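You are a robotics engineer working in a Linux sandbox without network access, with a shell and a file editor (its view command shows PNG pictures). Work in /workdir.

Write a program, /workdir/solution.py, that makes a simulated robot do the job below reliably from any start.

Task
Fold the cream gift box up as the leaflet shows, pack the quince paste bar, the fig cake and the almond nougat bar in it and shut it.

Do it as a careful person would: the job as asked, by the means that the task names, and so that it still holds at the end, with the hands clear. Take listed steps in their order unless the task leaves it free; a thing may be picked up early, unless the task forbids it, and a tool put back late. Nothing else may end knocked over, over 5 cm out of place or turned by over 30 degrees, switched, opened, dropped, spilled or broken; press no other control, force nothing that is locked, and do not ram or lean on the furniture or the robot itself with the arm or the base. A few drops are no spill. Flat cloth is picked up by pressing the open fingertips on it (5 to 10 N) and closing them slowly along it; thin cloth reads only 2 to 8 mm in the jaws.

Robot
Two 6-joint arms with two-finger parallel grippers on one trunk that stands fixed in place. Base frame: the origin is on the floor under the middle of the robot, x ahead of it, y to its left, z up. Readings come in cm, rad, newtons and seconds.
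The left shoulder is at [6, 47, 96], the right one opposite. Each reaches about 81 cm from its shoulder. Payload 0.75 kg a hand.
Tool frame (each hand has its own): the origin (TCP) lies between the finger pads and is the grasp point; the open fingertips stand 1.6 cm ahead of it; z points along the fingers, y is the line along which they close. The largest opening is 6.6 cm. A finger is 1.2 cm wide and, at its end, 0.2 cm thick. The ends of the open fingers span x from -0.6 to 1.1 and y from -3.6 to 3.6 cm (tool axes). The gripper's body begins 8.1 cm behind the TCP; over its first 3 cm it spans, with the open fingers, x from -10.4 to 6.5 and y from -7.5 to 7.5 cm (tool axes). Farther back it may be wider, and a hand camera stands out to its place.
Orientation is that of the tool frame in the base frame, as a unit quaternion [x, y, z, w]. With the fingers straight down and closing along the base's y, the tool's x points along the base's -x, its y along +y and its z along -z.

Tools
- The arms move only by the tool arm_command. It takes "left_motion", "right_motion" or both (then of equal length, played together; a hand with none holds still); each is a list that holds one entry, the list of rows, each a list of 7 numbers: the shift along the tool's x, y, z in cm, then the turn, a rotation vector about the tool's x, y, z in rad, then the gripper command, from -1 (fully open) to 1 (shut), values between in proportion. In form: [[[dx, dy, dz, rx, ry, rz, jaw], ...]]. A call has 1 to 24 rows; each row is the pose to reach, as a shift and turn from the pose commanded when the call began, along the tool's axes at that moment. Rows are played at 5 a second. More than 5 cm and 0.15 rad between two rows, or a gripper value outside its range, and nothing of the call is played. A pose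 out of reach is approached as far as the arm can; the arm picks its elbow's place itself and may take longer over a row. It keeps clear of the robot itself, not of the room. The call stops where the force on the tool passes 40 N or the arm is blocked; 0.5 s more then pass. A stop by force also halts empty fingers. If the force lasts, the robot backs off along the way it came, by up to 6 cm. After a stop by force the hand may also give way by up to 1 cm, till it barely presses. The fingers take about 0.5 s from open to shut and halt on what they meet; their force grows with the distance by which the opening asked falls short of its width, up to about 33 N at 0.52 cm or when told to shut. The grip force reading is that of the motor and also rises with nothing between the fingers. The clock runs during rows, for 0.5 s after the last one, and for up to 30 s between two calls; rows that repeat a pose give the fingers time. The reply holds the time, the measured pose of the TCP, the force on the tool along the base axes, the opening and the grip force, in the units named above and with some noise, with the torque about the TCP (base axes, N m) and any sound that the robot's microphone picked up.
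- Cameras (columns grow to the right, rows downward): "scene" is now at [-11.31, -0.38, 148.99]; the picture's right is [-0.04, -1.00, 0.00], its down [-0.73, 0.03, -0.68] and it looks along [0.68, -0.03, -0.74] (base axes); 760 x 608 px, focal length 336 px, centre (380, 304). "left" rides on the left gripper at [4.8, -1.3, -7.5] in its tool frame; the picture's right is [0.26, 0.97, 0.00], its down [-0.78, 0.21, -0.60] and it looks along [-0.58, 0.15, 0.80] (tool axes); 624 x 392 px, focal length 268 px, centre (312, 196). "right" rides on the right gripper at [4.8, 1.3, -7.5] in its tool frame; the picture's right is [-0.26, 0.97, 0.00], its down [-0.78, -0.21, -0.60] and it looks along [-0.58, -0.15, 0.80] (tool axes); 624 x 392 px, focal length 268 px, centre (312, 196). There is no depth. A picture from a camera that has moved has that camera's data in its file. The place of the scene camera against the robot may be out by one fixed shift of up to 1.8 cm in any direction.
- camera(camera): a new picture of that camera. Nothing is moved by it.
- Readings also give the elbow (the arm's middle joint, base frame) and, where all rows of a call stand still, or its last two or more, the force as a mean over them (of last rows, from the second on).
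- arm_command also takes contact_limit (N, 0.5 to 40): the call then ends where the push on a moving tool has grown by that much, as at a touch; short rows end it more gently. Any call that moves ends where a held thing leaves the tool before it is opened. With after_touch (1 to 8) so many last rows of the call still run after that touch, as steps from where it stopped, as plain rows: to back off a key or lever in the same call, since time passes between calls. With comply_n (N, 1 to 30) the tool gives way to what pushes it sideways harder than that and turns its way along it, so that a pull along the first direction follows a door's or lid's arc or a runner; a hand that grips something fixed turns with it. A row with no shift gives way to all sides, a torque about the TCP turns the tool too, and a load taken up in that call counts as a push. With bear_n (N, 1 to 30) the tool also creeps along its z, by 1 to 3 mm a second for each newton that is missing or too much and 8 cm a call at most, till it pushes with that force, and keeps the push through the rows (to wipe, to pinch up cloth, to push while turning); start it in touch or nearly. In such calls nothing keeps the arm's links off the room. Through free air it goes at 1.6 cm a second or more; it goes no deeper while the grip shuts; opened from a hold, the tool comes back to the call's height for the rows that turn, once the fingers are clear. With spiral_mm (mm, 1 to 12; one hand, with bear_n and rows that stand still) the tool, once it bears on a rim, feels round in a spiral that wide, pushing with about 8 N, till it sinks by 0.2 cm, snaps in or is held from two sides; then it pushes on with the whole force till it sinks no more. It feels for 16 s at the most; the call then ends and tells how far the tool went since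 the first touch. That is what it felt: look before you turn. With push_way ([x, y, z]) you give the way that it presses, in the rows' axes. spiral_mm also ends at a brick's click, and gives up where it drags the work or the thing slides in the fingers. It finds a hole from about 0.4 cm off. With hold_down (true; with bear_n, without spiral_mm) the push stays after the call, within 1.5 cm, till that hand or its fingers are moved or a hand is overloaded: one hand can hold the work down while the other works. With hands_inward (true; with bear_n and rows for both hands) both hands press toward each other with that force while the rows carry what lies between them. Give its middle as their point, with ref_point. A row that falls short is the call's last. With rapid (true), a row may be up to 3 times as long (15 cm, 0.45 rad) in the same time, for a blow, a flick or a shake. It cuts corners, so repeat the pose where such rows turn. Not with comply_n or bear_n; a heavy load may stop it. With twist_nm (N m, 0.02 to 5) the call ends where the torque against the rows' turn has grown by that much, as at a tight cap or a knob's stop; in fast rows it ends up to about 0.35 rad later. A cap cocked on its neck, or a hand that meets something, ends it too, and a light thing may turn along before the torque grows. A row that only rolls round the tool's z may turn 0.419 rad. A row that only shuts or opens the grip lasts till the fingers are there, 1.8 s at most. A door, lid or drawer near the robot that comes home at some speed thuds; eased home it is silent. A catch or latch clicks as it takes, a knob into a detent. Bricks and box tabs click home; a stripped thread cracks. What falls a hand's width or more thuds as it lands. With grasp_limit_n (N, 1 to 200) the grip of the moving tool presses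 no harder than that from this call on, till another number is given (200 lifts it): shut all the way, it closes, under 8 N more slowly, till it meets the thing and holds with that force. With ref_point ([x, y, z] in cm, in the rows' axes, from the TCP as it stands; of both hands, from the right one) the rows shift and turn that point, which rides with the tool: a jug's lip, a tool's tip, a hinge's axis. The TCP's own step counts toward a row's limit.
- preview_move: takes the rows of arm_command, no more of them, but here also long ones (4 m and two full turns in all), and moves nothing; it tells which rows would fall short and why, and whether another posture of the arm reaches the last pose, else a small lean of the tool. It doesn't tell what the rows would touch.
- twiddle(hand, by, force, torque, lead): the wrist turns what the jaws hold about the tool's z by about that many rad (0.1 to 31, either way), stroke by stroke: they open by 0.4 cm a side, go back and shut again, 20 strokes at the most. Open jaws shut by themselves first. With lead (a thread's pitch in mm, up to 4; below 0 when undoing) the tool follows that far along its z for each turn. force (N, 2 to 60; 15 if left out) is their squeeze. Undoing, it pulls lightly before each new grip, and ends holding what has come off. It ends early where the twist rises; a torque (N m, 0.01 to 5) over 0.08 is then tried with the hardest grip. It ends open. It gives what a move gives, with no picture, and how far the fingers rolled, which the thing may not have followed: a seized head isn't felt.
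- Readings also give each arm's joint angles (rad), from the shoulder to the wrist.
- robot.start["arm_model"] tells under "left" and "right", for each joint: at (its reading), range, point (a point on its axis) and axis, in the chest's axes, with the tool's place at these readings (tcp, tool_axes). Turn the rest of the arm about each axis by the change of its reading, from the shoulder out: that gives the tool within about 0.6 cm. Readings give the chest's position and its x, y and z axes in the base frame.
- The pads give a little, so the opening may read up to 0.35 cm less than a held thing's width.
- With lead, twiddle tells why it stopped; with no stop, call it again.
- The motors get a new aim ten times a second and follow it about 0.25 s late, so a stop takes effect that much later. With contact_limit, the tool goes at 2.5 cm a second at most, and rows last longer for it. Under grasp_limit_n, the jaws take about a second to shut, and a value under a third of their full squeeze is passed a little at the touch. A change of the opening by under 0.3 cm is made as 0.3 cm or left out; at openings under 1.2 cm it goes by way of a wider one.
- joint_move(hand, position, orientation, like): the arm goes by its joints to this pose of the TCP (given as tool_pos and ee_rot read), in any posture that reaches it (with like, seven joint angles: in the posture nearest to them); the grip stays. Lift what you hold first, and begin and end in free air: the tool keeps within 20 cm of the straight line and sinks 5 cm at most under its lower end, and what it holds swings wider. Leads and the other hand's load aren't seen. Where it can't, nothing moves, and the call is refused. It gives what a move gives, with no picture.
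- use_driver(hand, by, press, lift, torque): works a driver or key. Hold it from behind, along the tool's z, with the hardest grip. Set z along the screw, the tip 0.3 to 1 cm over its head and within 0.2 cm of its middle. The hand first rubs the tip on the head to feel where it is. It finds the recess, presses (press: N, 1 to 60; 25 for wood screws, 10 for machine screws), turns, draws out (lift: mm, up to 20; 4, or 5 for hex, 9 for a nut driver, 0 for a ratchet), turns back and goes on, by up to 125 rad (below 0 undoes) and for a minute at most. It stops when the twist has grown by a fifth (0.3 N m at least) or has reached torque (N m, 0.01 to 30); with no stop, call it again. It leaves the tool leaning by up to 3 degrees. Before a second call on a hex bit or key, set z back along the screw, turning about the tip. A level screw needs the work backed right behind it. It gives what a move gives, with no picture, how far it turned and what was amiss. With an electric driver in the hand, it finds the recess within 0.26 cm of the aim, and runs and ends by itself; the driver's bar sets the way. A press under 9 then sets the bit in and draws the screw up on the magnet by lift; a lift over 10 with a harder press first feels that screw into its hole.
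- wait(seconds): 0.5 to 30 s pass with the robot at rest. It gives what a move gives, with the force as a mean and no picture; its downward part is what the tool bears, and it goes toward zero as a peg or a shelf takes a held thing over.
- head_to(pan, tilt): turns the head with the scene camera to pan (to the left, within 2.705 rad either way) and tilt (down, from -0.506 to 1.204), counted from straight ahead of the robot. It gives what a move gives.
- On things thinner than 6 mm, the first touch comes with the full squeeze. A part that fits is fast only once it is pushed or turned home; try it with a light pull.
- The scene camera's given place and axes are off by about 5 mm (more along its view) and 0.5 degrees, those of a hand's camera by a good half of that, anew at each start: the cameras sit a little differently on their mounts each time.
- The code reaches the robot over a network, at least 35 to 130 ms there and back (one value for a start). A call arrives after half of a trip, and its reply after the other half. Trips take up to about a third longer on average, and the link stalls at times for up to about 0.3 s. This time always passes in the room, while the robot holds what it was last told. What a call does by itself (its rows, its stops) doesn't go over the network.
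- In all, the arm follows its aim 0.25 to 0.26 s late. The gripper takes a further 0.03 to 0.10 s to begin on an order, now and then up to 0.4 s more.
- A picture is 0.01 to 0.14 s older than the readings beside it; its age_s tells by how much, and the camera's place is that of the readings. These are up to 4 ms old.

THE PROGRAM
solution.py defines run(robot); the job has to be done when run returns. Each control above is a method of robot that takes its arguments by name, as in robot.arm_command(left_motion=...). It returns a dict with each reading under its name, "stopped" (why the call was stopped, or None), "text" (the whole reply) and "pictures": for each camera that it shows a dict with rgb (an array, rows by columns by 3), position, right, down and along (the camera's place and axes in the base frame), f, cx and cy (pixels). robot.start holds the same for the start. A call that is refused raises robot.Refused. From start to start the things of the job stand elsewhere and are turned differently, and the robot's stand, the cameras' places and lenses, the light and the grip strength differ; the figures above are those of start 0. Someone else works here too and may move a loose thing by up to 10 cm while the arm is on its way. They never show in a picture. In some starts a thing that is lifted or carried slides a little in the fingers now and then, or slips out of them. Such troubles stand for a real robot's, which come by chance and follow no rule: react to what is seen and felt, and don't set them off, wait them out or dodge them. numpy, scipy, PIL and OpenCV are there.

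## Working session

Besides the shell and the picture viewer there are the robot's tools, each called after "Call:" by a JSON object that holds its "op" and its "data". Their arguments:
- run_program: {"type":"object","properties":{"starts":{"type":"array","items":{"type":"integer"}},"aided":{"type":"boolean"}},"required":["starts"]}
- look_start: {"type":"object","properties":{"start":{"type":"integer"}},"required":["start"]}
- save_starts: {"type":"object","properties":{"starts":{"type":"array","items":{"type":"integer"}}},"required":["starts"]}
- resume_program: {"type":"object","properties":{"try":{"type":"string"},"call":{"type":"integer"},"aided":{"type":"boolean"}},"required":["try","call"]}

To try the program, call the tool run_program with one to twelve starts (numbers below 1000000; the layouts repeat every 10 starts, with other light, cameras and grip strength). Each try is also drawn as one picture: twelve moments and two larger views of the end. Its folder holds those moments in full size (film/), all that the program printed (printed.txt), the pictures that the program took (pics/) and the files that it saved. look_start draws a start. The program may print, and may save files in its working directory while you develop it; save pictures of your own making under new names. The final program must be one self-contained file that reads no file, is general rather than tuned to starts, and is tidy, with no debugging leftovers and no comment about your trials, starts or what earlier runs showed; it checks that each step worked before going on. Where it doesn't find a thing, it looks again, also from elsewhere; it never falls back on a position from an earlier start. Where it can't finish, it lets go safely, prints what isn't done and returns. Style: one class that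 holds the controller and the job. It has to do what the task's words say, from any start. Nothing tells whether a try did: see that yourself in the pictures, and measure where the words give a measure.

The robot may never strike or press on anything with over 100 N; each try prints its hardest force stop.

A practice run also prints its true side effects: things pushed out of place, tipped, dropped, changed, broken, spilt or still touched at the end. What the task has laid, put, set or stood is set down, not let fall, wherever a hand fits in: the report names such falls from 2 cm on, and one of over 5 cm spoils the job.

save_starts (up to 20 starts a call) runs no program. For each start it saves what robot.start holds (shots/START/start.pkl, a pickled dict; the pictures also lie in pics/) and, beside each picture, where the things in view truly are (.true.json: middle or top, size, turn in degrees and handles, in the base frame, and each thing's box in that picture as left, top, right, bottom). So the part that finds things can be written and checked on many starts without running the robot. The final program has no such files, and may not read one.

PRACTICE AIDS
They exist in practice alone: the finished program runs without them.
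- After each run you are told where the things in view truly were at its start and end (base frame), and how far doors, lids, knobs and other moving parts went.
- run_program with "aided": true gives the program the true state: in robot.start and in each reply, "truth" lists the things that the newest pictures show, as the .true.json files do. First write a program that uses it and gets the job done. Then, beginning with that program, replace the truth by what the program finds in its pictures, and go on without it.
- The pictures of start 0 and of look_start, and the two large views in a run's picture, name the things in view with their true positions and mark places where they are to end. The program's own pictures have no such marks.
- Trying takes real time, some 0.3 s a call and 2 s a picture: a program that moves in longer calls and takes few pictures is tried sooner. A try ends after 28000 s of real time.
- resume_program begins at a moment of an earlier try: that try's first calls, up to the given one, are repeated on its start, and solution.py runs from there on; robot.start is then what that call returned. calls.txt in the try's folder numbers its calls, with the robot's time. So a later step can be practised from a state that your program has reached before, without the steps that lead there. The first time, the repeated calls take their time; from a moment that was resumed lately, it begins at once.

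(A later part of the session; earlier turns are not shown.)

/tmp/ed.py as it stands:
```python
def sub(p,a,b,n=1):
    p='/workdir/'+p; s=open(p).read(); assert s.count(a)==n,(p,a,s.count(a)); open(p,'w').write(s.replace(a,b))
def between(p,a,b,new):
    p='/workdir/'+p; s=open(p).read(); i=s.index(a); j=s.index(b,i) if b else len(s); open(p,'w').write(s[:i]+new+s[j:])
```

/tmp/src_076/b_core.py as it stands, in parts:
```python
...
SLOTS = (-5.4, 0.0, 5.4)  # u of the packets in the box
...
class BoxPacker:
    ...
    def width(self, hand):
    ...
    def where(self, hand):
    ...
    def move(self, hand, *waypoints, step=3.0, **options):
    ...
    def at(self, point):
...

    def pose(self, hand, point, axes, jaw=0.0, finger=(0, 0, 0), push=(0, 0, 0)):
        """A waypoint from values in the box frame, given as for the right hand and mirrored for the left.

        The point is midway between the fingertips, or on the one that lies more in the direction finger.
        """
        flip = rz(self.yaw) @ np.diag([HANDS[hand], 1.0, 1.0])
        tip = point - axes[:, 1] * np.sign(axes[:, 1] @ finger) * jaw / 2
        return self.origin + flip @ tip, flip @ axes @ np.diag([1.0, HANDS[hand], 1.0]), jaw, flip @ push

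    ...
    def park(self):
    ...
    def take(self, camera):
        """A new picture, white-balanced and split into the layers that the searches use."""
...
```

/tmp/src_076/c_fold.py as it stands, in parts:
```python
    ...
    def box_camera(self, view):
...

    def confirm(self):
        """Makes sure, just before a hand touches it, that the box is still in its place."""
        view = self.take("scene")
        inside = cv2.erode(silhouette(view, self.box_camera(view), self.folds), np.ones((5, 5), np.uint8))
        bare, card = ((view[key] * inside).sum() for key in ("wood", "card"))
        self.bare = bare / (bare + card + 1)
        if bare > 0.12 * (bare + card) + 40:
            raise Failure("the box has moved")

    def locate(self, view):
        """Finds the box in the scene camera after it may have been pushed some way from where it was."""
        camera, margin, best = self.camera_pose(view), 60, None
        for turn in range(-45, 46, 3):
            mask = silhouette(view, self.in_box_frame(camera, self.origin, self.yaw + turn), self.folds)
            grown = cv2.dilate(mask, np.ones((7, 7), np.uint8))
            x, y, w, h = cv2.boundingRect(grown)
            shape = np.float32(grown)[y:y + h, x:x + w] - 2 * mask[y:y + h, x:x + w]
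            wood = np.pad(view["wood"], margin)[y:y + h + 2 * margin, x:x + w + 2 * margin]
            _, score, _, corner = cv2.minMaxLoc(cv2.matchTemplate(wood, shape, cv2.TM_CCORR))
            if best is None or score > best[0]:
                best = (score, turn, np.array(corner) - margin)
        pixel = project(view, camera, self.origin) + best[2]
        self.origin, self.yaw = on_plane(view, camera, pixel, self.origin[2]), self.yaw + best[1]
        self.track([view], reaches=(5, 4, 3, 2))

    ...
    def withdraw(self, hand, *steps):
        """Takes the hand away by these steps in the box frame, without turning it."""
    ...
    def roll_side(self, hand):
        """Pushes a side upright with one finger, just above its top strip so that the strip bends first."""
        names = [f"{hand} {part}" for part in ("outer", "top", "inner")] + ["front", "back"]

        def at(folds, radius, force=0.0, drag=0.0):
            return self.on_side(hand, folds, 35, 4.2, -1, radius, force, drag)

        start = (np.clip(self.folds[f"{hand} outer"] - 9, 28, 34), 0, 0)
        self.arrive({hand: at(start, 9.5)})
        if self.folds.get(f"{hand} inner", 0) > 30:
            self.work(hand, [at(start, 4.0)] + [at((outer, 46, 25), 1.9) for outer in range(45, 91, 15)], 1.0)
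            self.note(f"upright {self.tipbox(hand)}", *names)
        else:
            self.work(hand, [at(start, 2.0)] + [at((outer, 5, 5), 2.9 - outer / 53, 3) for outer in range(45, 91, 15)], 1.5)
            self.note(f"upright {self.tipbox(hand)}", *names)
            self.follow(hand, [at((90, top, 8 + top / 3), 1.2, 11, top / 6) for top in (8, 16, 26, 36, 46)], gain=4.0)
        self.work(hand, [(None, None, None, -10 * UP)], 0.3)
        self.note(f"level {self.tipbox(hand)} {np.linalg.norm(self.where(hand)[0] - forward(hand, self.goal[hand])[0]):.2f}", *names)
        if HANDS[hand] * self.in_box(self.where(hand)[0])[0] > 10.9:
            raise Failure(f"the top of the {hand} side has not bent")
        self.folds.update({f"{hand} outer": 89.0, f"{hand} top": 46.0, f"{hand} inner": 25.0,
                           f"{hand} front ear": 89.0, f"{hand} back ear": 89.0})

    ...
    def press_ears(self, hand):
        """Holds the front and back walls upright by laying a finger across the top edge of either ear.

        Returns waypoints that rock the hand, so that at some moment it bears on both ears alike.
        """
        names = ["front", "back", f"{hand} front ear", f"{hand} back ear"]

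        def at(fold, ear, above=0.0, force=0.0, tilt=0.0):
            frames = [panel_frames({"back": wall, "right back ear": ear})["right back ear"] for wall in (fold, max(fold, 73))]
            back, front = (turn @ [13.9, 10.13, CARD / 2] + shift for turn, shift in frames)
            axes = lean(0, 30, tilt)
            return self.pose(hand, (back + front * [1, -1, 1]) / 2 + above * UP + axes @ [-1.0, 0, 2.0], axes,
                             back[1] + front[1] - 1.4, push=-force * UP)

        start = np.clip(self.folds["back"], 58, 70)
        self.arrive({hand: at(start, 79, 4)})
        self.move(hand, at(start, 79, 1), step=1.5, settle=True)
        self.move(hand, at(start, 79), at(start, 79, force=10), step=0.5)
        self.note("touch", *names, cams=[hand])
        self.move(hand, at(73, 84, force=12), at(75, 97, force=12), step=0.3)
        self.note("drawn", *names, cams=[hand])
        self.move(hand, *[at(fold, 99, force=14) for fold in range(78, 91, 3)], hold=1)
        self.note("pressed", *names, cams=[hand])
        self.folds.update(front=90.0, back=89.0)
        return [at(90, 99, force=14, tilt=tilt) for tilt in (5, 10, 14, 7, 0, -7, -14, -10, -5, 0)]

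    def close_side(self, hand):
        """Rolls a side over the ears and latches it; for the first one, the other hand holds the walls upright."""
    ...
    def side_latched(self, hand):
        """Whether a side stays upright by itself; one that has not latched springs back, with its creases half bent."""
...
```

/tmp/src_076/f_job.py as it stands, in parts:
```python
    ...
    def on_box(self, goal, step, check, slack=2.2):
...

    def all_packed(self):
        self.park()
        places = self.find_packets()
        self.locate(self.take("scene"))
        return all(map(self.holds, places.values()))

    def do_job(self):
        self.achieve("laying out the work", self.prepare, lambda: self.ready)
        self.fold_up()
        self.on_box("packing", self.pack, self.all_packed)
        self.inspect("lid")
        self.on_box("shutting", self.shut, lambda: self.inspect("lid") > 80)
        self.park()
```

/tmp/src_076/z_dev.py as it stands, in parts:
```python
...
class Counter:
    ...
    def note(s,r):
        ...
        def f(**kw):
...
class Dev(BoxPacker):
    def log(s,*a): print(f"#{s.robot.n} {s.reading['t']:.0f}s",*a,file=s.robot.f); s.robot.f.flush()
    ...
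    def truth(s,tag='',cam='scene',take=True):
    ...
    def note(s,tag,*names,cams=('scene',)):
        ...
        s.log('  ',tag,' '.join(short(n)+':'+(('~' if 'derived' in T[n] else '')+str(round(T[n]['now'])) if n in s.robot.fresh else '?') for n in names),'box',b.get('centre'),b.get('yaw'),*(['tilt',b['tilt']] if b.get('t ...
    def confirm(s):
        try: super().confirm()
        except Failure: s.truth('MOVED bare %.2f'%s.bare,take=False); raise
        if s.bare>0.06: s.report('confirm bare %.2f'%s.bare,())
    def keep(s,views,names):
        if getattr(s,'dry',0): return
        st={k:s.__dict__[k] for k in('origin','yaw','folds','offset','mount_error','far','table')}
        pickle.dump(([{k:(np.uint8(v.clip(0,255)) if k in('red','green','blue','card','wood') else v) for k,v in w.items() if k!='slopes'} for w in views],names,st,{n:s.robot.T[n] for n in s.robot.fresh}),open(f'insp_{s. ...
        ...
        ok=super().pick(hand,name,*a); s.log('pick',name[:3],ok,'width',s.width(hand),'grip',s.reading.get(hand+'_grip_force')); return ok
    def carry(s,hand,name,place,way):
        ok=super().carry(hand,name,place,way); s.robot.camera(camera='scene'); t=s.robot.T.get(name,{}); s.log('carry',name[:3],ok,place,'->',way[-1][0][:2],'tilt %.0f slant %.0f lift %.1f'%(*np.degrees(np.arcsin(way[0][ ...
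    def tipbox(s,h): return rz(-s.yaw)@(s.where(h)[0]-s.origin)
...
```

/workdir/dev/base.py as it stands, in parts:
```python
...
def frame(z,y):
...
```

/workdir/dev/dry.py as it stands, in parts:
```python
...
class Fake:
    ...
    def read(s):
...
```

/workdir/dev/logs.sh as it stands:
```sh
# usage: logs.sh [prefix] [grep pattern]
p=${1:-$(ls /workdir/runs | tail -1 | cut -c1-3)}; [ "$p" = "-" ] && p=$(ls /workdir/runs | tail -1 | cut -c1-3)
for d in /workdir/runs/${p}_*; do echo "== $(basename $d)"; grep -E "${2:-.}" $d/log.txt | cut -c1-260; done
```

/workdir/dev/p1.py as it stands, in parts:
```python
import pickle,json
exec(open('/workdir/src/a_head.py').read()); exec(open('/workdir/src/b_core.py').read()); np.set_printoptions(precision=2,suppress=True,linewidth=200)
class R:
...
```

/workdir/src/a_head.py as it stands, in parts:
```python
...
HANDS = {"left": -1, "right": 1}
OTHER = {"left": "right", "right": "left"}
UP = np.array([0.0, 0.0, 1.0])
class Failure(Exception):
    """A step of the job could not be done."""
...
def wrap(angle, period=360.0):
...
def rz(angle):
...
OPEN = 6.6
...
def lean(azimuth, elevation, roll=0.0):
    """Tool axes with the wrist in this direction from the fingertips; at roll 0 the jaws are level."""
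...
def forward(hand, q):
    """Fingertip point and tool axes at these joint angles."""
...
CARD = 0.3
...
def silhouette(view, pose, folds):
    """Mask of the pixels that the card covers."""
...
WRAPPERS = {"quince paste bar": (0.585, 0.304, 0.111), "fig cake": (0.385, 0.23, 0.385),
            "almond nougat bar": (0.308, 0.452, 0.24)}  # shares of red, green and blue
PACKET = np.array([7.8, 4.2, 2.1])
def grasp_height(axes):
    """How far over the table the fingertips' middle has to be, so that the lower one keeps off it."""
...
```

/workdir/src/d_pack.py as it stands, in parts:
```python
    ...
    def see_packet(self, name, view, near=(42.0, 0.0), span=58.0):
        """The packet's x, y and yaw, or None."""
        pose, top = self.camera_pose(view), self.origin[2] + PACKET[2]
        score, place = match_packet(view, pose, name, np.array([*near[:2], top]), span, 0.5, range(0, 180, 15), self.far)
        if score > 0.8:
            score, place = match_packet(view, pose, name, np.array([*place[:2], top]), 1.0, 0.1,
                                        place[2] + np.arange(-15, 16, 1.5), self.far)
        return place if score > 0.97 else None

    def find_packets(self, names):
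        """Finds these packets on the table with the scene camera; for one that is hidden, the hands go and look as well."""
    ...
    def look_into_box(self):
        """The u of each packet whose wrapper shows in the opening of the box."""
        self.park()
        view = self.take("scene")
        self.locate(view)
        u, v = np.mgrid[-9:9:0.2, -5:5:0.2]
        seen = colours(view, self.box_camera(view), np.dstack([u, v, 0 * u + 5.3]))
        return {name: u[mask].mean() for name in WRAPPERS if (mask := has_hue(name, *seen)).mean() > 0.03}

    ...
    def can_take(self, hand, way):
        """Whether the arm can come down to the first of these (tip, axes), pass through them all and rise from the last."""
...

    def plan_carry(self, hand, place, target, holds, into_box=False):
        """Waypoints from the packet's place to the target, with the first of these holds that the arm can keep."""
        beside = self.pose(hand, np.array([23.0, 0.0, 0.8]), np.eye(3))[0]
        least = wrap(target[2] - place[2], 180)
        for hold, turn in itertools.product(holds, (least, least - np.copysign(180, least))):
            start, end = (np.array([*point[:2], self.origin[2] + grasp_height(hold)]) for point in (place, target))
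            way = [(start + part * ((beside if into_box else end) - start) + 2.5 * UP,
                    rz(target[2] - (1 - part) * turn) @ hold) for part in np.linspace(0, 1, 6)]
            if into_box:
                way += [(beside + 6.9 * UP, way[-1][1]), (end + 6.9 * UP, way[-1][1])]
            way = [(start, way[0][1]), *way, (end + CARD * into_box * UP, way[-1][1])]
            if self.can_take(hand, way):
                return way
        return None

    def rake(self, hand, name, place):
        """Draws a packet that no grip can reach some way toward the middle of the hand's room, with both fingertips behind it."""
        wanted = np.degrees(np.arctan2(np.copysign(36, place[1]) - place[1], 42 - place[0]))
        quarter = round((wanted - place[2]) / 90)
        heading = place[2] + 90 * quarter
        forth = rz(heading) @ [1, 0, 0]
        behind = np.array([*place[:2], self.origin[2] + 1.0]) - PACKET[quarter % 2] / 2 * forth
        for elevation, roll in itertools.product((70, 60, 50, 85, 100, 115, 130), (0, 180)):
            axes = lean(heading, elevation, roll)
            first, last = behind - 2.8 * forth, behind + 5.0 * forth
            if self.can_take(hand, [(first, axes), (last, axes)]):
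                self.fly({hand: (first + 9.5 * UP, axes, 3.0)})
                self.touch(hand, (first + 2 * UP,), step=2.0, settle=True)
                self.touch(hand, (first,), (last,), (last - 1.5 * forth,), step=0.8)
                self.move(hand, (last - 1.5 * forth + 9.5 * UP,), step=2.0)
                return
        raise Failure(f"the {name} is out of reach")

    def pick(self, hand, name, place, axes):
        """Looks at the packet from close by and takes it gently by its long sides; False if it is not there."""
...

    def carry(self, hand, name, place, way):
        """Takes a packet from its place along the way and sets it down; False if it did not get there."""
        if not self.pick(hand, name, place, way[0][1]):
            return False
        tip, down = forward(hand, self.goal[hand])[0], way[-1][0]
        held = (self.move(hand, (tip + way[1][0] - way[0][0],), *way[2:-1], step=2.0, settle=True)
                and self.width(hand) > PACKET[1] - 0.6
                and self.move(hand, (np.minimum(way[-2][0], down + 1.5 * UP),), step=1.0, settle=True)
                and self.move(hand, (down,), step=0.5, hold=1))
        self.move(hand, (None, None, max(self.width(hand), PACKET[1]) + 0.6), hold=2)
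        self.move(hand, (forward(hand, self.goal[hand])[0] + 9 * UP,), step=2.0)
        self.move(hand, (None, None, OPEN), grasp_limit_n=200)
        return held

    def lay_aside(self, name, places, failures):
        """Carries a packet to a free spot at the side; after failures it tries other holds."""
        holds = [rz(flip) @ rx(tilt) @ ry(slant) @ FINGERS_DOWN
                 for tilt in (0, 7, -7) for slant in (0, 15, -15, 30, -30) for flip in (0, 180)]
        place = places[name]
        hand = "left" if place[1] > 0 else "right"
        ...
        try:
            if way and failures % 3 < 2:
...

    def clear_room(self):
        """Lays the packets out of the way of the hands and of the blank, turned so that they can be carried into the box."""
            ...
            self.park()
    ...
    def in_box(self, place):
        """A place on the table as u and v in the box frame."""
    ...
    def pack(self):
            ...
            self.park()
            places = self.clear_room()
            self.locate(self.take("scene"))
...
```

```bash
cd /workdir; python3 - <<'E'
exec(open('/tmp/ed.py').read())
sub('src/d_pack.py','score > 0.97','score > 1.0')
sub('src/d_pack.py','.mean() > 0.03}','.mean() > 0.012}')
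between('src/d_pack.py','''    def carry(self''','''    def lay_aside''','''    def carry(self, hand, name, place, way, over_box=()):
        """Takes a packet from its place along the way, and on over the box if that is still there, and sets it down.

        Returns False if it did not get there.
        """
        if not self.pick(hand, name, place, way[0][1]):
            return False
        lifted = forward(hand, self.goal[hand])[0] + way[1][0] - way[0][0]
        held = self.move(hand, (lifted,), *way[2:-1], step=2.0, settle=True) and self.width(hand) > PACKET[1] - 0.6
        if held and over_box and self.in_place():
            way = over_box
            held = self.move(hand, *way[:-1], step=2.0, settle=True) and self.width(hand) > PACKET[1] - 0.6
        held = (held and self.move(hand, (np.minimum(way[-2][0], way[-1][0] + 1.5 * UP),), step=1.0, settle=True)
                and self.move(hand, way[-1], step=0.5, hold=1))
        self.move(hand, (None, None, max(self.width(hand), PACKET[1]) + 0.6), hold=2)
        self.move(hand, (forward(hand, self.goal[hand])[0] + 9 * UP,), step=2.0)
        self.move(hand, (None, None, OPEN), grasp_limit_n=200)
        return held

''')
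between('src/d_pack.py','''    def plan_carry''','''    def rake''','''    def plan_carry(self, hand, place, target, holds, onward=()):
        """Waypoints from the packet's place to the target, with the first of these holds that the arm can keep.

        The arm must also be able to go on from over the target to the points in onward.
        """
        least = wrap(target[2] - place[2], 180)
        for hold, turn in itertools.product(holds, (least, least - np.copysign(180, least))):
            start, end = (np.array([*point[:2], self.origin[2] + grasp_height(hold)]) for point in (place, target))
            way = [(start + part * (end - start) + 2.5 * UP, rz(target[2] - (1 - part) * turn) @ hold)
                   for part in np.linspace(0, 1, 6)]
            way = [(start, way[0][1]), *way, (end, way[-1][1])]
            if self.can_take(hand, way[:-1] + [(point, way[-1][1]) for point in onward or [end]]):
                return way
        return None

''')
between('src/d_pack.py','''    def clear_room''',None,'''    def clear_room(self, names):
        """Lays these packets out of the way of the hands and of the blank, turned so that they can be carried into the box."""
        failures = dict.fromkeys(names, 0)
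        for _ in range(12):
            places = self.find_packets(names)
            astray = [name for name, (x, y, yaw) in places.items()
                      if not (42 < abs(y) < 52 and 31 < x < 59 and abs(wrap(yaw - np.copysign(50, y), 180)) < 20)]
            if not astray:
                return places
            failures[astray[0]] += not self.lay_aside(astray[0], places, failures[astray[0]])
            self.park()
        raise Failure("the packets could not be laid out of the way")

    def pack(self):
        """Lays the packets side by side in the box."""
        for _ in range(9):
            packed = self.look_into_box()
            if len(packed) == len(WRAPPERS):
                return
            places = self.clear_room([name for name in WRAPPERS if name not in packed])
            name = max(places, key=lambda name: places[name][1])
            hand = "left" if places[name][1] > 0 else "right"
            slot = max(SLOTS, key=lambda u: min([3.0] + [abs(u - other) for other in packed.values()]))
            hold = rz(-90) @ lean(-90, 75, 180)
            beside, inside = (self.at([u, v, grasp_height(hold)]) for u, v in ((HANDS[hand] * 23.0, 0.0), (slot, 0.35)))
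            onward = [beside + 6.9 * UP, inside + 6.9 * UP, inside + CARD * UP]
            way = self.plan_carry(hand, places[name], np.array([*beside[:2], self.yaw + 90]), [hold], onward)
            if not way:
                raise Failure(f"the {name} cannot be carried into the box")
            self.carry(hand, name, places[name], way, [(point,) for point in onward])
            self.withdraw(hand, (16, -3, 2))
        raise Failure("the packets could not all be packed")
''')
between('src/c_fold.py','''    def confirm(self):''','''    def locate''','''    def in_place(self):
        """Whether the scene camera shows the box, and not the bare table, where the box is thought to be."""
        view = self.take("scene")
        inside = cv2.erode(silhouette(view, self.box_camera(view), self.folds), np.ones((5, 5), np.uint8))
        bare, card = ((view[key] * inside).sum() for key in ("wood", "card"))
        self.bare = bare / (bare + card + 1)
        return bare < 0.12 * (bare + card) + 40

    def confirm(self):
        if not self.in_place():
            raise Failure("the box has moved")

''')
sub('src/c_fold.py','HANDS[hand] * self.in_box(self.where(hand)[0])[0] > 10.9','HANDS[hand] * self.in_box(hand)[0] > 10.9')
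sub('src/b_core.py','''    def pose(self, hand, point''','''    def in_box(self, hand):
        """Where the hand's fingertips are, in the box frame."""
        return rz(-self.yaw) @ (self.where(hand)[0] - self.origin)

    def pose(self, hand, point''')
sub('src/b_core.py','self.clear_room()','self.clear_room(list(WRAPPERS))')
between('src/f_job.py','''    def all_packed''','''    def do_job''','')
sub('src/f_job.py','self.pack, self.all_packed)','self.pack, lambda: len(self.look_into_box()) == len(WRAPPERS))')
sub('src/z_dev.py','''    def carry(s,hand,name,place,way):
        ok=super().carry(hand,name,place,way);''','''    def in_place(s):
        ok=super().in_place()
        if not ok: s.truth('MOVED bare %.2f'%s.bare,take=False)
        elif s.bare>0.06: s.log('   confirm bare %.2f'%s.bare)
        return ok
    def look_into_box(s):
        r=super().look_into_box(); s.log('   in box',{k[:3]:round(v,1) for k,v in r.items()}); return r
    def carry(s,hand,name,place,way,*a):
        ok=super().carry(hand,name,place,way,*a);''')
between('src/z_dev.py','    def confirm(s):','    def keep','')
sub('src/c_fold.py','''        self.note("touch", *names, cams=[hand])
''','''        self.move(OTHER[hand], (forward(OTHER[hand], self.goal[OTHER[hand]])[0] + 0.4 * UP, None, None, -2 * UP), step=0.2)
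        self.note(f"touch {self.tipbox(hand)}", *names, "left top", cams=[hand])
''')
sub('src/c_fold.py','self.note("drawn"','self.note(f"drawn {self.tipbox(hand)}"')
sub('src/c_fold.py','self.note("pressed", *names,','self.note(f"pressed {self.tipbox(hand)} {rz(-self.yaw)@(forward(hand,self.goal[hand])[0]-self.origin)} {self.width(hand)}", *names, "left top",')
E
cat dev/side.py; cat > dev/left.py <<'E'
def script(b):
    b.on_box("latching the left side", lambda: b.close_side('left'), lambda: b.side_latched('left') or 1)
E
python3 dev/mk.py dev/left.py 076_start19 raising_left_side
```

```text
def script(b):
    b.done+=['raising the back wall']
    b.fold_up(); b.note('END','right outer')
076_start19 call 284
```

Call:
{"op": "resume_program", "data": {"try": "076_start19", "call": 284, "aided": true}}

```text
start 19: the program ran to its end; ended at 522 s after 77 calls; force stops 0; side effects: none; picture: runs/077_start19/film.png
truly, at the start (base frame, cm): cream gift box middle [32.5, 8.6, 74.1], turned -163.0 degrees; quince paste bar middle [30.5, 33.7, 75.0], turned -9.0 degrees; cream gift box inside top [32.6, 8.2, 74.3], turned -163.0 degrees; fig cake middle [51.5, 35.0, 75.0], turned -149.0 degrees; almond nougat bar middle [42.2, -29.0, 75.0], turned 20.0 degrees; cream gift box right back ear middle [23.0, -3.0, 74.1], turned to 0.0 degrees (shut 90.0, open 0.0); cream gift box back wall middle [35.0, 0.6, 74.1], turned to -0.0 degrees (shut 90.0, open 0.0); cream gift box right lid wing middle [26.9, -10.7, 74.1], turned to 0.0 degrees (shut 90.0, open 0.0); cream gift box lid middle [37.5, -7.3, 74.1], turned to -0.0 degrees (shut 90.0, open 0.0); cream gift box right outer wall middle [20.1, 4.7, 74.1], turned to -0.0 degrees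 (shut 90.0, open 0.0); cream gift box tuck flap middle [39.8, -14.8, 74.1], turned to -0.0 degrees (shut 90.0, open 0.0); cream gift box left front ear middle [41.9, 20.3, 74.1], turned to -0.0 degrees (shut 90.0, open 0.0); cream gift box left lid wing middle [48.1, -4.1, 74.1], turned to 0.0 degrees (shut 90.0, open 0.0); cream gift box left back ear middle [46.9, 4.5, 74.1], turned to 0.0 degrees (shut 90.0, open 0.0); cream gift box front wall middle [30.0, 16.6, 74.1], turned to 0.0 degrees (shut 90.0, open 0.0); cream gift box left outer wall middle [44.9, 12.5, 74.1], turned to -0.0 degrees (shut 90.0, open 0.0)
truly, at the end (base frame, cm): cream gift box middle [37.7, 0.7, 74.1], turned -88.0 degrees; quince paste bar middle [34.5, 45.8, 75.0], turned 49.0 degrees; cream gift box inside top [38.1, 0.7, 74.3], turned -88.0 degrees; fig cake middle [51.3, 45.4, 75.0], turned -130.0 degrees; almond nougat bar middle [41.2, -46.1, 75.0], turned -50.0 degrees; cream gift box left lid wing middle [42.5, 11.9, 85.2], turned to 5.5 degrees (shut 90.0, open 0.0); cream gift box left wall top middle [37.4, 10.7, 79.6], turned to 69.4 degrees (shut 90.0, open 0.0); cream gift box right lid wing middle [43.3, -10.3, 85.2], turned to -0.0 degrees (shut 90.0, open 0.0); cream gift box right inner wall middle [38.2, -18.2, 74.3], turned to 0.1 degrees (shut 90.0, open 0.0); cream gift box left front ear middle [33.9, 10.6, 77.0], turned to 89.5 degrees (shut 90.0, open 0.0); cream gift box left outer wall middle [37.4, 11.0, 76.8], turned to 89.9 degrees (shut 90.0, open 0.0); cream gift box left inner wall middle [37.4, 10.3, 77.1], turned to 109.4 degrees (shut 90.0, open 0.0); cream gift box right front ear middle [34.1, -10.7, 76.9], turned to 59.2 degrees (shut 90.0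, open 0.0); cream gift box right wall top middle [38.1, -15.3, 74.2], turned to 0.7 degrees (shut 90.0, open 0.0); cream gift box right outer wall middle [38.1, -12.3, 74.2], turned to 1.0 degrees (shut 90.0, open 0.0); cream gift box right back ear middle [41.2, -9.7, 76.6], turned to 78.5 degrees (shut 90.0, open 0.0)
truly, parts that move: cream gift box right back ear turns from 90 (shut) to 0 (open) degrees: 0 at the start, -12.9 to 154.6 on the way, 78.5 at the end; cream gift box back wall turns from 90 (shut) to 0 (open) degrees: -0 at the start, -0 to 84.3 on the way, 64.2 at the end; cream gift box right lid wing turns from 90 (shut) to 0 (open) degrees: 0 at the start, -1.5 to 0.2 on the way, -0 at the end; cream gift box lid turns from 90 (shut) to 0 (open) degrees: -0 at the start, -0 to 15.9 on the way, 1.6 at the end; cream gift box right outer wall turns from 90 (shut) to 0 (open) degrees: -0 at the start, -0.1 to 3.1 on the way, 1 at the end; cream gift box tuck flap turns from 90 (shut) to 0 (open) degrees: -0 at the start, -0.1 to -0 on the way, -0 at the end; cream gift box left front ear turns from 90 (shut) to 0 (open) degrees: -0 at the start, -2.7 to 154 on the way, 89.5 at the end; cream gift box left lid wing turns from 90 (shut) to 0 (open) degrees: 0 at the start, 0 to 38.6 on the way, 5.5 at the end
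```

```bash
cd /workdir; sh dev/logs.sh
```

```text
== 077_start19
#289 427s    pinched 0.20 front:73 box [37.5, 0.0, 74.6] -90.0 tilt 5 F [ 1  2 -1] [-7  5 -5]
#292 430s    held front:91 back:64 box [37.4, -0.5, 74.1] -90.0 F [ 1  2 -1] [ 0  0 10]
#297 440s    upright [-11.4   -1.61   5.49] Louter:90 Ltop:4 Linner:2 front:91 back:~62 box [37.4, -0.5, 74.1] -90.0 F [-5 -3  4] [ 3 -2  8]
#304 445s    level [-9.64 -1.49  4.7 ] 0.43 Louter:90 Ltop:52 Linner:15 front:91 back:~62 box [37.5, -0.6, 74.1] -91.0 F [ 0 -2 12] [ 2 -2  8]
#307 448s    let go front:80 back:64 Louter:89 Ltop:52 box [37.4, -0.6, 74.1] -91.0 F [ 0 -1 11] [ 0  0 -5]
#314 457s    touch [8.67 0.47 5.15] front:~74 back:~61 Rfe:77 Rbe:78 Ltop:41 box [37.4, -0.6, 74.2] -91.0 F [ 3  3 -4] [ 3 -5 12]
#316 459s    drawn [ 7.67 -0.17  4.72] front:~72 back:~77 Rfe:77 Rbe:92 box [37.5, -0.6, 74.2] -91.0 F [ 3  3 -4] [ 6 -8 14]
#318 461s    pressed [7.49 0.02 4.16] [ 7.13 -0.    4.4 ] 2.22 front:~78 back:~83 Rfe:79 Rbe:91 Ltop:38 box [37.5, -0.6, 74.1] -90.0 F [ 2  3 -3] [ 7 -8 21]
#320 464s    top [-9.59 -1.44  3.17] Louter:89 Ltop:55 Linner:68 front:~75 back:~82 box [37.5, -0.6, 74.1] -90.0 F [ 0 -1 26] [ 7 -9 17]
#322 468s    turned [-10.52  -1.63   4.53] Louter:88 Ltop:52 Linner:84 front:~73 back:~85 box [37.6, -0.4, 74.1] -90.0 F [-1 -1  6] [ 4 -6 15]
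#324 471s    astride Louter:89 Ltop:47 Linner:105 front:78 back:~85 box [37.6, -0.2, 74.1] -90.0 F [2 0 6] [ 4 -5 12]
#327 474s    squeezed 0.94 Louter:91 Ltop:56 Linner:123 front:~77 back:~86 box [37.8, 0.1, 74.1] -90.0 F [3 0 1] [ 2 -5 11]
#330 478s    gripped 0.97 [-10.3   -1.48   2.47] Louter:90 Ltop:56 Linner:121 front:~77 back:~86 box [37.8, 0.1, 74.4] -89.0 tilt 1 F [ 2  0 -4] [ 1 -3 11]
#333 483s    slid 0.90 [-10.47  -1.7    1.44] Louter:90 Ltop:61 Linner:119 front:~79 back:~86 box [37.7, 0.2, 74.1] -89.0 F [3 2 9] [ 4 -6 12]
#336 486s    gripped 0.86 [-10.44  -1.67   2.28] Louter:90 Ltop:61 Linner:119 front:82 back:~85 box [37.7, 0.2, 74.6] -89.0 tilt 2 F [ 3  1 -6] [ 3 -5 13]
#339 491s    slid 0.86 [-10.58  -1.84   1.41] Louter:90 Ltop:65 Linner:115 front:90 back:~87 box [37.7, 0.3, 74.1] -89.0 F [ 0  0 14] [ 4 -7 14]
#342 495s    gripped 0.86 [-10.71  -1.63   2.01] Louter:90 Ltop:64 Linner:116 front:~79 back:~87 box [37.8, 0.4, 74.6] -89.0 tilt 2 F [ 0  0 -5] [ 3 -5 13]
#345 501s    slid 0.86 [-10.75  -1.84   1.08] Louter:90 Ltop:70 Linner:110 front:~86 back:~86 box [37.7, 0.5, 74.1] -89.0 F [ 3  2 18] [ 4 -6 14]
#348 504s    gripped 0.86 [-10.8   -1.69   2.15] Louter:90 Ltop:68 Linner:112 front:~83 back:~86 box [37.8, 0.6, 74.6] -89.0 tilt 3 F [ 3  1 -5] [ 4 -5 13]
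#351 510s    slid 0.86 [-10.96  -1.93   1.04] Louter:90 Ltop:72 Linner:108 front:~87 back:~88 box [37.7, 0.7, 74.1] -88.0 F [ 0  0 18] [ 3 -4 14]
#354 514s    released Louter:90 Ltop:71 Linner:108 front:~84 back:~87 box [37.7, 0.7, 74.2] -88.0 F [ 1  0 -5] [ 2 -2 13]
#361 522s    INSPECT at [37.6  0.9] err [-0.07  0.22] -0.0 front:82/? Rfe:75/59 back:86/? Lwing:18/6 Louter:90/90 Ltop:15/69 Linner:122/109
#361 522s MARK latching_left_side
```

```bash
cd /workdir; python3 - <<'E'
import cv2,glob,numpy as np
def pics(run):
    d=glob.glob('/workdir/runs/'+run+'*')[0]
    calls=[int(l.split()[0]) for l in open(d+'/calls.txt') if l.split()[-1:]==['camera']]
    P=sorted([f for f in glob.glob(d+'/pics/*.png') if not f.split('/')[-1].startswith('000')],key=lambda f:int(f.split('/')[-1].split('_')[0]))
    return dict(zip(calls[len(calls)-len(P):],P))
rows=[]
for run,cs in (('077_start19',(314,316,318)),('076_start17',(305,307,309)),('076_start10',(343,345,347))):
    P=pics(run); rows.append(np.hstack([cv2.resize(cv2.imread(P[c])[90:330,130:490],(540,360),interpolation=cv2.INTER_CUBIC) for c in cs]))
cv2.imwrite('v/b.png',np.vstack(rows))
E
```

```text
(no output)
```

View /workdir/v/b.png

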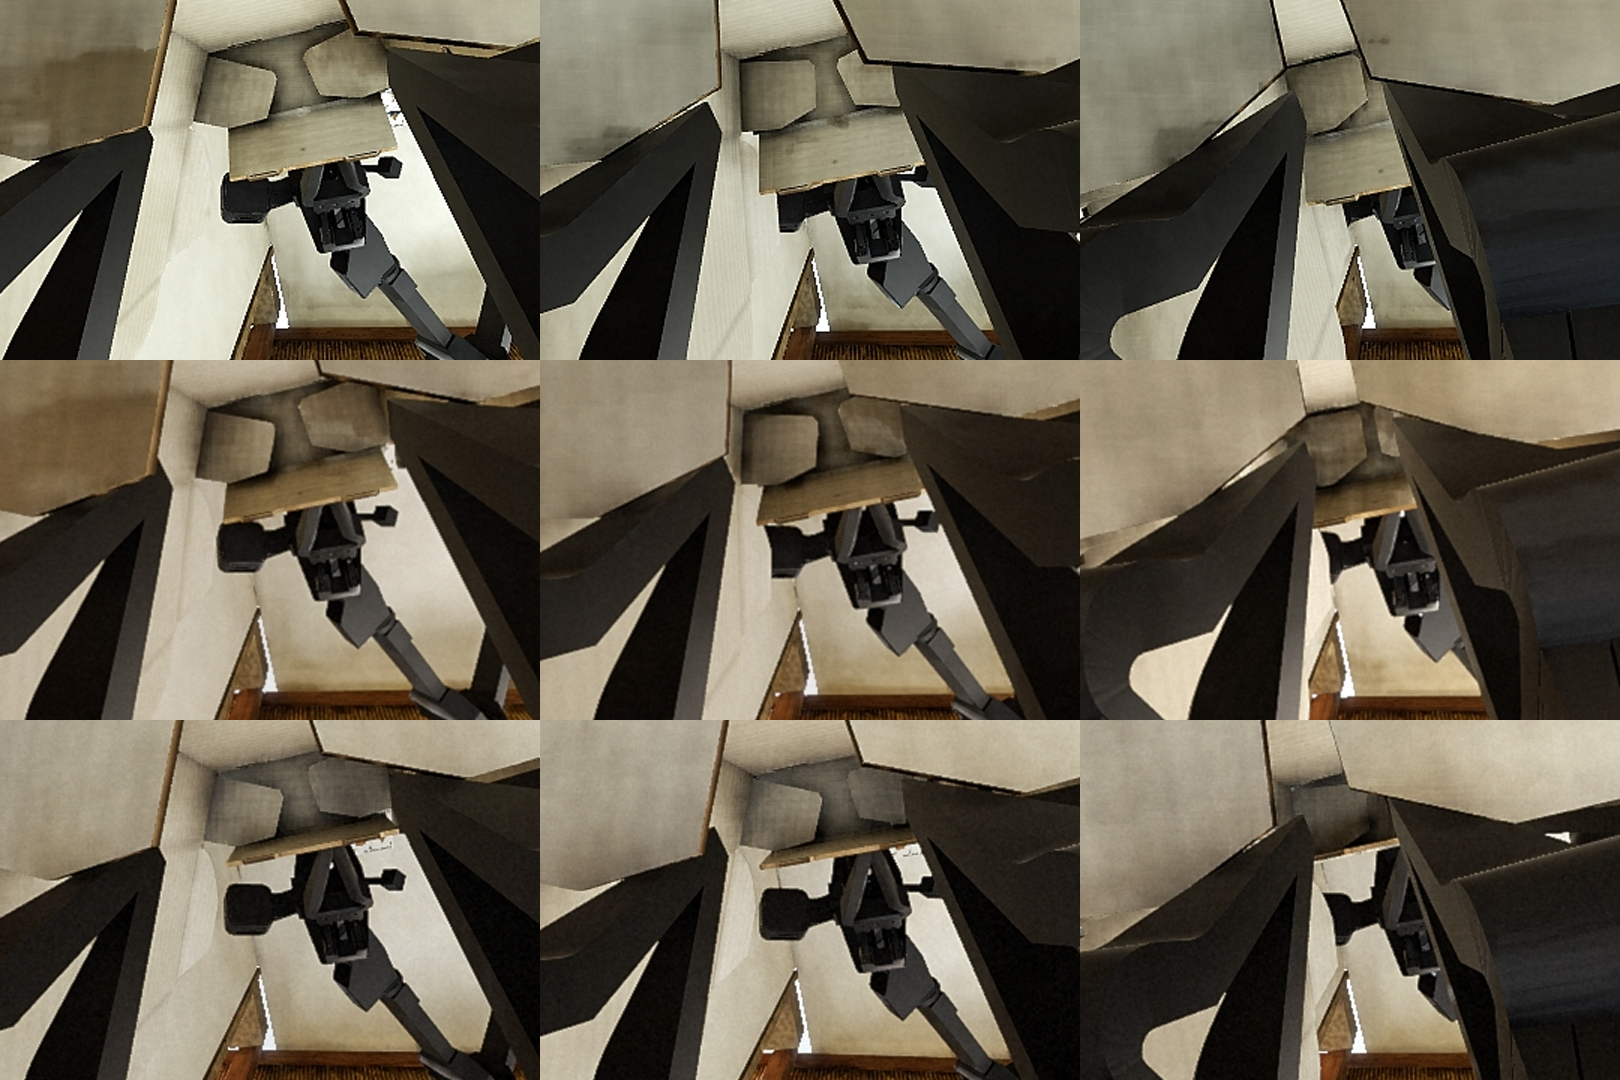

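```bash
cd /workdir; for d in runs/06[5-9]_* runs/07[0-5]_*; do awk '/MARK raising_left_side$/{f=1} /MARK latching_left/{if(f)print "   ->",$4; if(f)exit} f&&/ touch | drawn | pressed | top \[/' $d/log.txt 2>/dev/null | sed -e 's/box.*F/F/' -e 's/^#[0-9]* [0-9]*s *//' -e 's/Louter:[0-9]* //' | tr '\n' '|' | sed -e 's/F \[[^]]*\] /F/g' | cut -c1-330 | sed "s/^/$(basename $d) /"; echo; done | grep touch; diff /tmp/src_068/c_fold.py /tmp/src_075/c_fold.py | grep -A25 "start = np.clip(self.folds\[\"back\"\], 58" | head -40; grep -A22 "def press_ears" /tmp/src_068/c_fold.py | tail -14
```

```text
068_start3 touch front:~70 back:~68 Rfe:78 Rbe:78 F[ 1  0 10]|pressed front:~77 back:~80 Rfe:80 Rbe:77 F[ 6 -8 19]|top [-9.52 -1.59  2.76] Ltop:98 Linner:40 front:~83 back:~85 F[ 2 -6 15]|   -> latching_left_side_failed|
068_start4 touch front:~77 back:~66 Rfe:79 Rbe:78 F[ 4 -5 13]|pressed front:~82 back:~85 Rfe:81 Rbe:80 F[ 6 -7 19]|top [-9.78 -1.74  2.84] Ltop:99 Linner:31 front:~86 back:~86 F[ 5 -7 20]|   -> latching_left_side|
068_start7 touch front:~75 back:~66 Rfe:77 Rbe:78 F[ 3 -4 13]|pressed front:~79 back:~84 Rfe:79 Rbe:79 F[ 6 -6 19]|top [-9.74 -1.6   2.84] Ltop:99 Linner:30 front:~86 back:~85 F[ 5 -9 19]|   -> latching_left_side|
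068_start8 touch front:~77 back:~64 Rfe:78 Rbe:80 F[ 3 -5 13]|pressed front:~84 back:~83 Rfe:78 Rbe:78 F[  7 -10  21]|top [-9.56 -1.74  2.84] Ltop:99 Linner:30 front:~83 back:~86 F[ 4 -8 18]|   -> latching_left_side|
068_start9 touch front:~78 back:~65 Rfe:77 Rbe:80 F[ 4 -6 14]|pressed front:~82 back:~82 Rfe:77 Rbe:77 F[ 6 -7 20]|top [-9.76 -1.38  2.7 ] Ltop:99 Linner:33 front:~83 back:~85 F[ 5 -7 17]|   -> latching_left_side|
074_start0 touch front:71 back:67 Rfe:78 Rbe:78 F[ 1 -1  3]|pressed front:71 back:67 Rfe:69 Rbe:73 F[ 1 -1  4]|top [-10.49  -2.26   1.94] Ltop:1 Linner:1 front:70 back:67 F[ 2 -4  4]|   -> latching_left_side_failed|
074_start1 touch front:~76 back:~66 Rfe:79 Rbe:80 F[ 2 -3 13]|pressed front:~81 back:~84 Rfe:80 Rbe:77 F[ 6 -6 21]|top [-9.78 -1.48  2.78] Ltop:100 Linner:22 front:~83 back:~85 F[ 4 -6 19]|   -> latching_left_side|
074_start2 touch front:~78 back:~69 Rfe:80 Rbe:77 F[ 2 -4 13]|pressed front:~78 back:~87 Rfe:80 Rbe:73 F[ 5 -5 22]|top [-9.52 -1.8   2.62] Ltop:98 Linner:35 front:~83 back:~88 F[ 5 -6 20]|   -> latching_left_side|
074_start3 touch front:71 back:66 Rfe:78 Rbe:79 F[0 0 2]|pressed front:70 back:66 Rfe:72 Rbe:79 F[ 2 -3  3]|top [-10.43  -2.45   1.93] Ltop:1 Linner:1 front:70 back:66 F[ 2 -5  3]|   -> latching_left_side_failed|
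074_start6 touch front:71 back:68 Rfe:78 Rbe:78 F[ 0 -1  3]|pressed front:70 back:69 Rfe:62 Rbe:75 F[ 0 -2  4]|top [-10.74  -2.49   1.88] Ltop:1 Linner:1 front:70 back:69 F[ 3 -4  4]|   -> latching_left_side_failed|
074_start7 touch front:~77 back:~66 Rfe:77 Rbe:79 F[ 3 -4 15]|pressed front:~84 back:~82 Rfe:77 Rbe:76 F[ 6 -8 20]|top [-9.76 -1.55  2.98] Ltop:99 Linner:21 front:~84 back:~86 F[ 4 -6 19]|   -> latching_left_side|
075_start11 touch front:~77 back:~63 Rfe:76 Rbe:78 F[ 2 -2 11]|pressed front:~81 back:~81 Rfe:76 Rbe:75 F[ 5 -7 18]|top [-9.81 -1.51  2.46] Ltop:92 Linner:43 front:~81 back:~85 F[ 5 -7 15]|   -> latching_left_side|
075_start12 touch front:~76 back:~62 Rfe:79 Rbe:77 F[ 2 -4 13]|pressed front:~76 back:~79 Rfe:79 Rbe:73 F[ 7 -8 20]|top [-9.66 -1.48  2.63] Ltop:98 Linner:42 front:~86 back:~82 F[ 4 -6 19]|   -> latching_left_side|
075_start13 touch front:~75 back:~62 Rfe:79 Rbe:77 F[ 1 -2 10]|pressed front:~74 back:67 Rfe:79 Rbe:69 F[ 5 -4 22]|top [-9.23 -1.6   3.54] Ltop:31 Linner:81 front:~71 back:~66 F[ 7 -9 22]|   -> latching_left_side_failed|
075_start14 touch front:~73 back:~63 Rfe:79 Rbe:79 F[ 4 -5 15]|pressed front:~75 back:~78 Rfe:79 Rbe:74 F[ 8 -6 21]|top [-9.69 -1.61  2.73] Ltop:92 Linner:47 front:~81 back:~84 F[ 4 -6 18]|   -> latching_left_side|
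075_start15 touch front:~78 back:~64 Rfe:79 Rbe:77 F[ 1 -2 12]|pressed front:~80 back:~83 Rfe:78 Rbe:74 F[ 5 -6 20]|top [-9.56 -1.52  2.61] Ltop:93 Linner:43 front:~80 back:~85 F[ 7 -8 19]|   -> latching_left_side|
            u, v, z = turn @ [13.9, 10.13, CARD / 2] + shift
            axes = lean(0, 30, tilt)
            return self.pose(hand, [u, 0.3, z + above] + axes @ [-1.0, 0, 2.0], axes, 2 * v - 1.7, push=-force * UP)

        self.arrive({hand: at(69, 4)})
        self.move(hand, at(69, 1), step=1.5, settle=True)
        self.move(hand, at(69), at(69, force=12), step=0.5)
        self.note("touch", *names, cams=[hand])
        self.move(hand, *[at(fold, force=14) for fold in range(72, 91, 3)], hold=1)
        self.note("pressed", *names, cams=[hand])
        self.folds.update(front=90.0, back=89.0)
        return [at(90, force=14, tilt=tilt) for tilt in (5, 10, 14, 7, 0, -7, -14, -10, -5, 0)]

    def close_side(self, hand):
```

```bash
cd /workdir; python3 - <<'E'
exec(open('/tmp/ed.py').read())
between('src/c_fold.py','''        self.move(hand, at(73, 84, force=12)''','''    def close_side''','''        self.move(hand, *[at(fold, ear, force=14) for fold, ear in np.linspace((start, 79), (86, 83), 9)])
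        self.note(f"drawn {self.tipbox(hand)}", *names, cams=[hand])
        self.move(hand, at(90, 86, force=18), step=0.2, hold=1)
        self.note(f"pressed {self.tipbox(hand)} {rz(-self.yaw)@(forward(hand,self.goal[hand])[0]-self.origin)} {self.width(hand)}", *names, "left top", cams=[hand])
        self.folds.update(front=90.0, back=89.0)
        return [at(90, 86, force=18, tilt=tilt) for tilt in (5, 10, 14, 7, 0, -7, -14, -10, -5, 0)]

''')
E
python3 dev/mk.py dev/left.py 076_start19 raising_left_side
```

```text
076_start19 call 284
```

Call:
{"op": "resume_program", "data": {"try": "076_start19", "call": 284, "aided": true}}

```text
start 19: the program ran to its end; ended at 494 s after 59 calls; force stops 0; side effects: none; picture: runs/078_start19/film.png
truly, at the start (base frame, cm): cream gift box middle [32.5, 8.6, 74.1], turned -163.0 degrees; quince paste bar middle [30.5, 33.7, 75.0], turned -9.0 degrees; cream gift box inside top [32.6, 8.2, 74.3], turned -163.0 degrees; fig cake middle [51.5, 35.0, 75.0], turned -149.0 degrees; almond nougat bar middle [42.2, -29.0, 75.0], turned 20.0 degrees; cream gift box right back ear middle [23.0, -3.0, 74.1], turned to 0.0 degrees (shut 90.0, open 0.0); cream gift box back wall middle [35.0, 0.6, 74.1], turned to -0.0 degrees (shut 90.0, open 0.0); cream gift box right lid wing middle [26.9, -10.7, 74.1], turned to 0.0 degrees (shut 90.0, open 0.0); cream gift box lid middle [37.5, -7.3, 74.1], turned to -0.0 degrees (shut 90.0, open 0.0); cream gift box right outer wall middle [20.1, 4.7, 74.1], turned to -0.0 degrees (shut 90.0, open 0.0); cream gift box tuck flap middle [39.8, -14.8, 74.1], turned to -0.0 degrees (shut 90.0, open 0.0); cream gift box left front ear middle [41.9, 20.3,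 74.1], turned to -0.0 degrees (shut 90.0, open 0.0); cream gift box left lid wing middle [48.1, -4.1, 74.1], turned to 0.0 degrees (shut 90.0, open 0.0); cream gift box left back ear middle [46.9, 4.5, 74.1], turned to 0.0 degrees (shut 90.0, open 0.0); cream gift box front wall middle [30.0, 16.6, 74.1], turned to 0.0 degrees (shut 90.0, open 0.0); cream gift box left outer wall middle [44.9, 12.5, 74.1], turned to -0.0 degrees (shut 90.0, open 0.0)
truly, at the end (base frame, cm): cream gift box middle [37.6, 0.1, 74.1], turned -90.0 degrees; quince paste bar middle [34.5, 45.8, 75.0], turned 49.0 degrees; cream gift box inside top [38.0, 0.1, 74.3], turned -90.0 degrees; fig cake middle [51.3, 45.4, 75.0], turned -130.0 degrees; almond nougat bar middle [41.2, -46.1, 75.0], turned -50.0 degrees; cream gift box left lid wing middle [42.6, 11.2, 85.2], turned to 8.5 degrees (shut 90.0, open 0.0); cream gift box right lid wing middle [42.9, -11.0, 85.2], turned to 0.2 degrees (shut 90.0, open 0.0); cream gift box left wall top middle [37.6, 10.1, 79.5], turned to 80.4 degrees (shut 90.0, open 0.0); cream gift box right inner wall middle [37.6, -18.8, 74.3], turned to 0.1 degrees (shut 90.0, open 0.0); cream gift box right front ear middle [34.0, -11.2, 76.6], turned to 59.3 degrees (shut 90.0, open 0.0); cream gift box right wall top middle [37.6, -15.9, 74.2], turned to 0.6 degrees (shut 90.0, open 0.0); cream gift box left outer wall middle [37.6, 10.5, 76.8], turned to 89.6 degrees (shut 90.0, open 0.0); cream gift box left front ear middle [34.4, 10.1, 76.6], turned to 89.5 degrees (shut 90.0, open 0.0); cream gift box left inner wall middle [37.6, 9.7, 77.0], turned to 98.7 degrees (shut 90.0, open 0.0); cream gift box right back ear middle [41.0, -10.9, 76.6],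 turned to 65.4 degrees (shut 90.0, open 0.0); cream gift box right outer wall middle [37.6, -12.9, 74.2], turned to 0.9 degrees (shut 90.0, open 0.0)
truly, parts that move: cream gift box right back ear turns from 90 (shut) to 0 (open) degrees: 0 at the start, 0 to 80.8 on the way, 65.4 at the end; cream gift box back wall turns from 90 (shut) to 0 (open) degrees: -0 at the start, -0 to 64.2 on the way, 64.2 at the end; cream gift box right lid wing turns from 90 (shut) to 0 (open) degrees: 0 at the start, 0 to 0.2 on the way, 0.2 at the end; cream gift box lid turns from 90 (shut) to 0 (open) degrees: -0 at the start, -0 to 3.1 on the way, 1.5 at the end; cream gift box right outer wall turns from 90 (shut) to 0 (open) degrees: -0 at the start, -0 to 1.6 on the way, 0.9 at the end; cream gift box tuck flap turns from 90 (shut) to 0 (open) degrees: -0 at the start, -0 to -0 on the way, 0 at the end; cream gift box left front ear turns from 90 (shut) to 0 (open) degrees: -0 at the start, -0 to 91.2 on the way, 89.5 at the end; cream gift box left lid wing turns from 90 (shut) to 0 (open) degrees: 0 at the start, 0 to 19 on the way, 8.5 at the end
```

```bash
cd /workdir; sh dev/logs.sh | tail -n +6
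```

```text
#307 448s    let go front:80 back:64 Louter:89 Ltop:52 box [37.4, -0.6, 74.1] -91.0 F [ 0 -2 12] [ 0  0 -5]
#314 457s    touch [8.68 0.45 5.02] front:~72 back:~63 Rfe:77 Rbe:78 Ltop:41 box [37.4, -0.6, 74.2] -91.0 F [ 2  4 -4] [ 1 -3 10]
#316 460s    drawn [ 8.46 -0.07  4.34] front:~75 back:~80 Rfe:81 Rbe:78 box [37.4, -0.6, 74.1] -91.0 F [ 0  3 -4] [ 7 -8 21]
#318 461s    pressed [ 8.3  -0.05  4.21] [ 8.02 -0.    4.4 ] 2.03 front:~79 back:~83 Rfe:83 Rbe:81 Ltop:38 box [37.4, -0.6, 74.1] -91.0 F [ 1  3 -3] [ 6 -7 25]
#320 464s    top [-9.66 -1.4   2.87] Louter:88 Ltop:98 Linner:40 front:~87 back:~86 box [37.4, -0.6, 74.1] -91.0 F [ 1  0 24] [  7 -10  21]
#322 467s    turned [-10.73  -1.81   4.23] Louter:88 Ltop:90 Linner:53 front:~86 back:~87 box [37.4, -0.4, 74.1] -90.0 F [-3 -2  5] [ 5 -7 20]
#324 470s    astride Louter:89 Ltop:98 Linner:61 front:91 back:~87 box [37.4, -0.4, 74.1] -90.0 F [0 0 3] [ 4 -6 19]
#327 473s    squeezed 0.94 Louter:90 Ltop:69 Linner:111 front:~86 back:~87 box [37.6, 0.0, 74.2] -91.0 F [4 2 0] [ 3 -5 17]
#330 477s    gripped 0.90 [-10.3   -1.52   2.34] Louter:90 Ltop:69 Linner:111 front:~87 back:~85 box [37.5, 0.0, 74.4] -90.0 tilt 2 F [ 7  4 -5] [ 3 -4 17]
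   #332 TEXT ['heard: click, click']
#333 482s    slid 0.94 [-10.39  -1.64   1.6 ] Louter:90 Ltop:80 Linner:100 front:~87 back:~87 box [37.5, 0.1, 74.1] -90.0 F [5 3 9] [ 4 -7 19]
#336 485s    released Louter:90 Ltop:80 Linner:99 front:~88 back:~87 box [37.5, 0.1, 74.2] -90.0 F [ 0  0 -5] [ 4 -4 18]
#343 493s    INSPECT at [37.4  0.4] err [-0.19  0.28] 0.5 front:92/? Rfe:75/59 back:86/? Lwing:18/8 Rbe:80/65 Louter:90/90
#343 493s MARK latching_left_side
```

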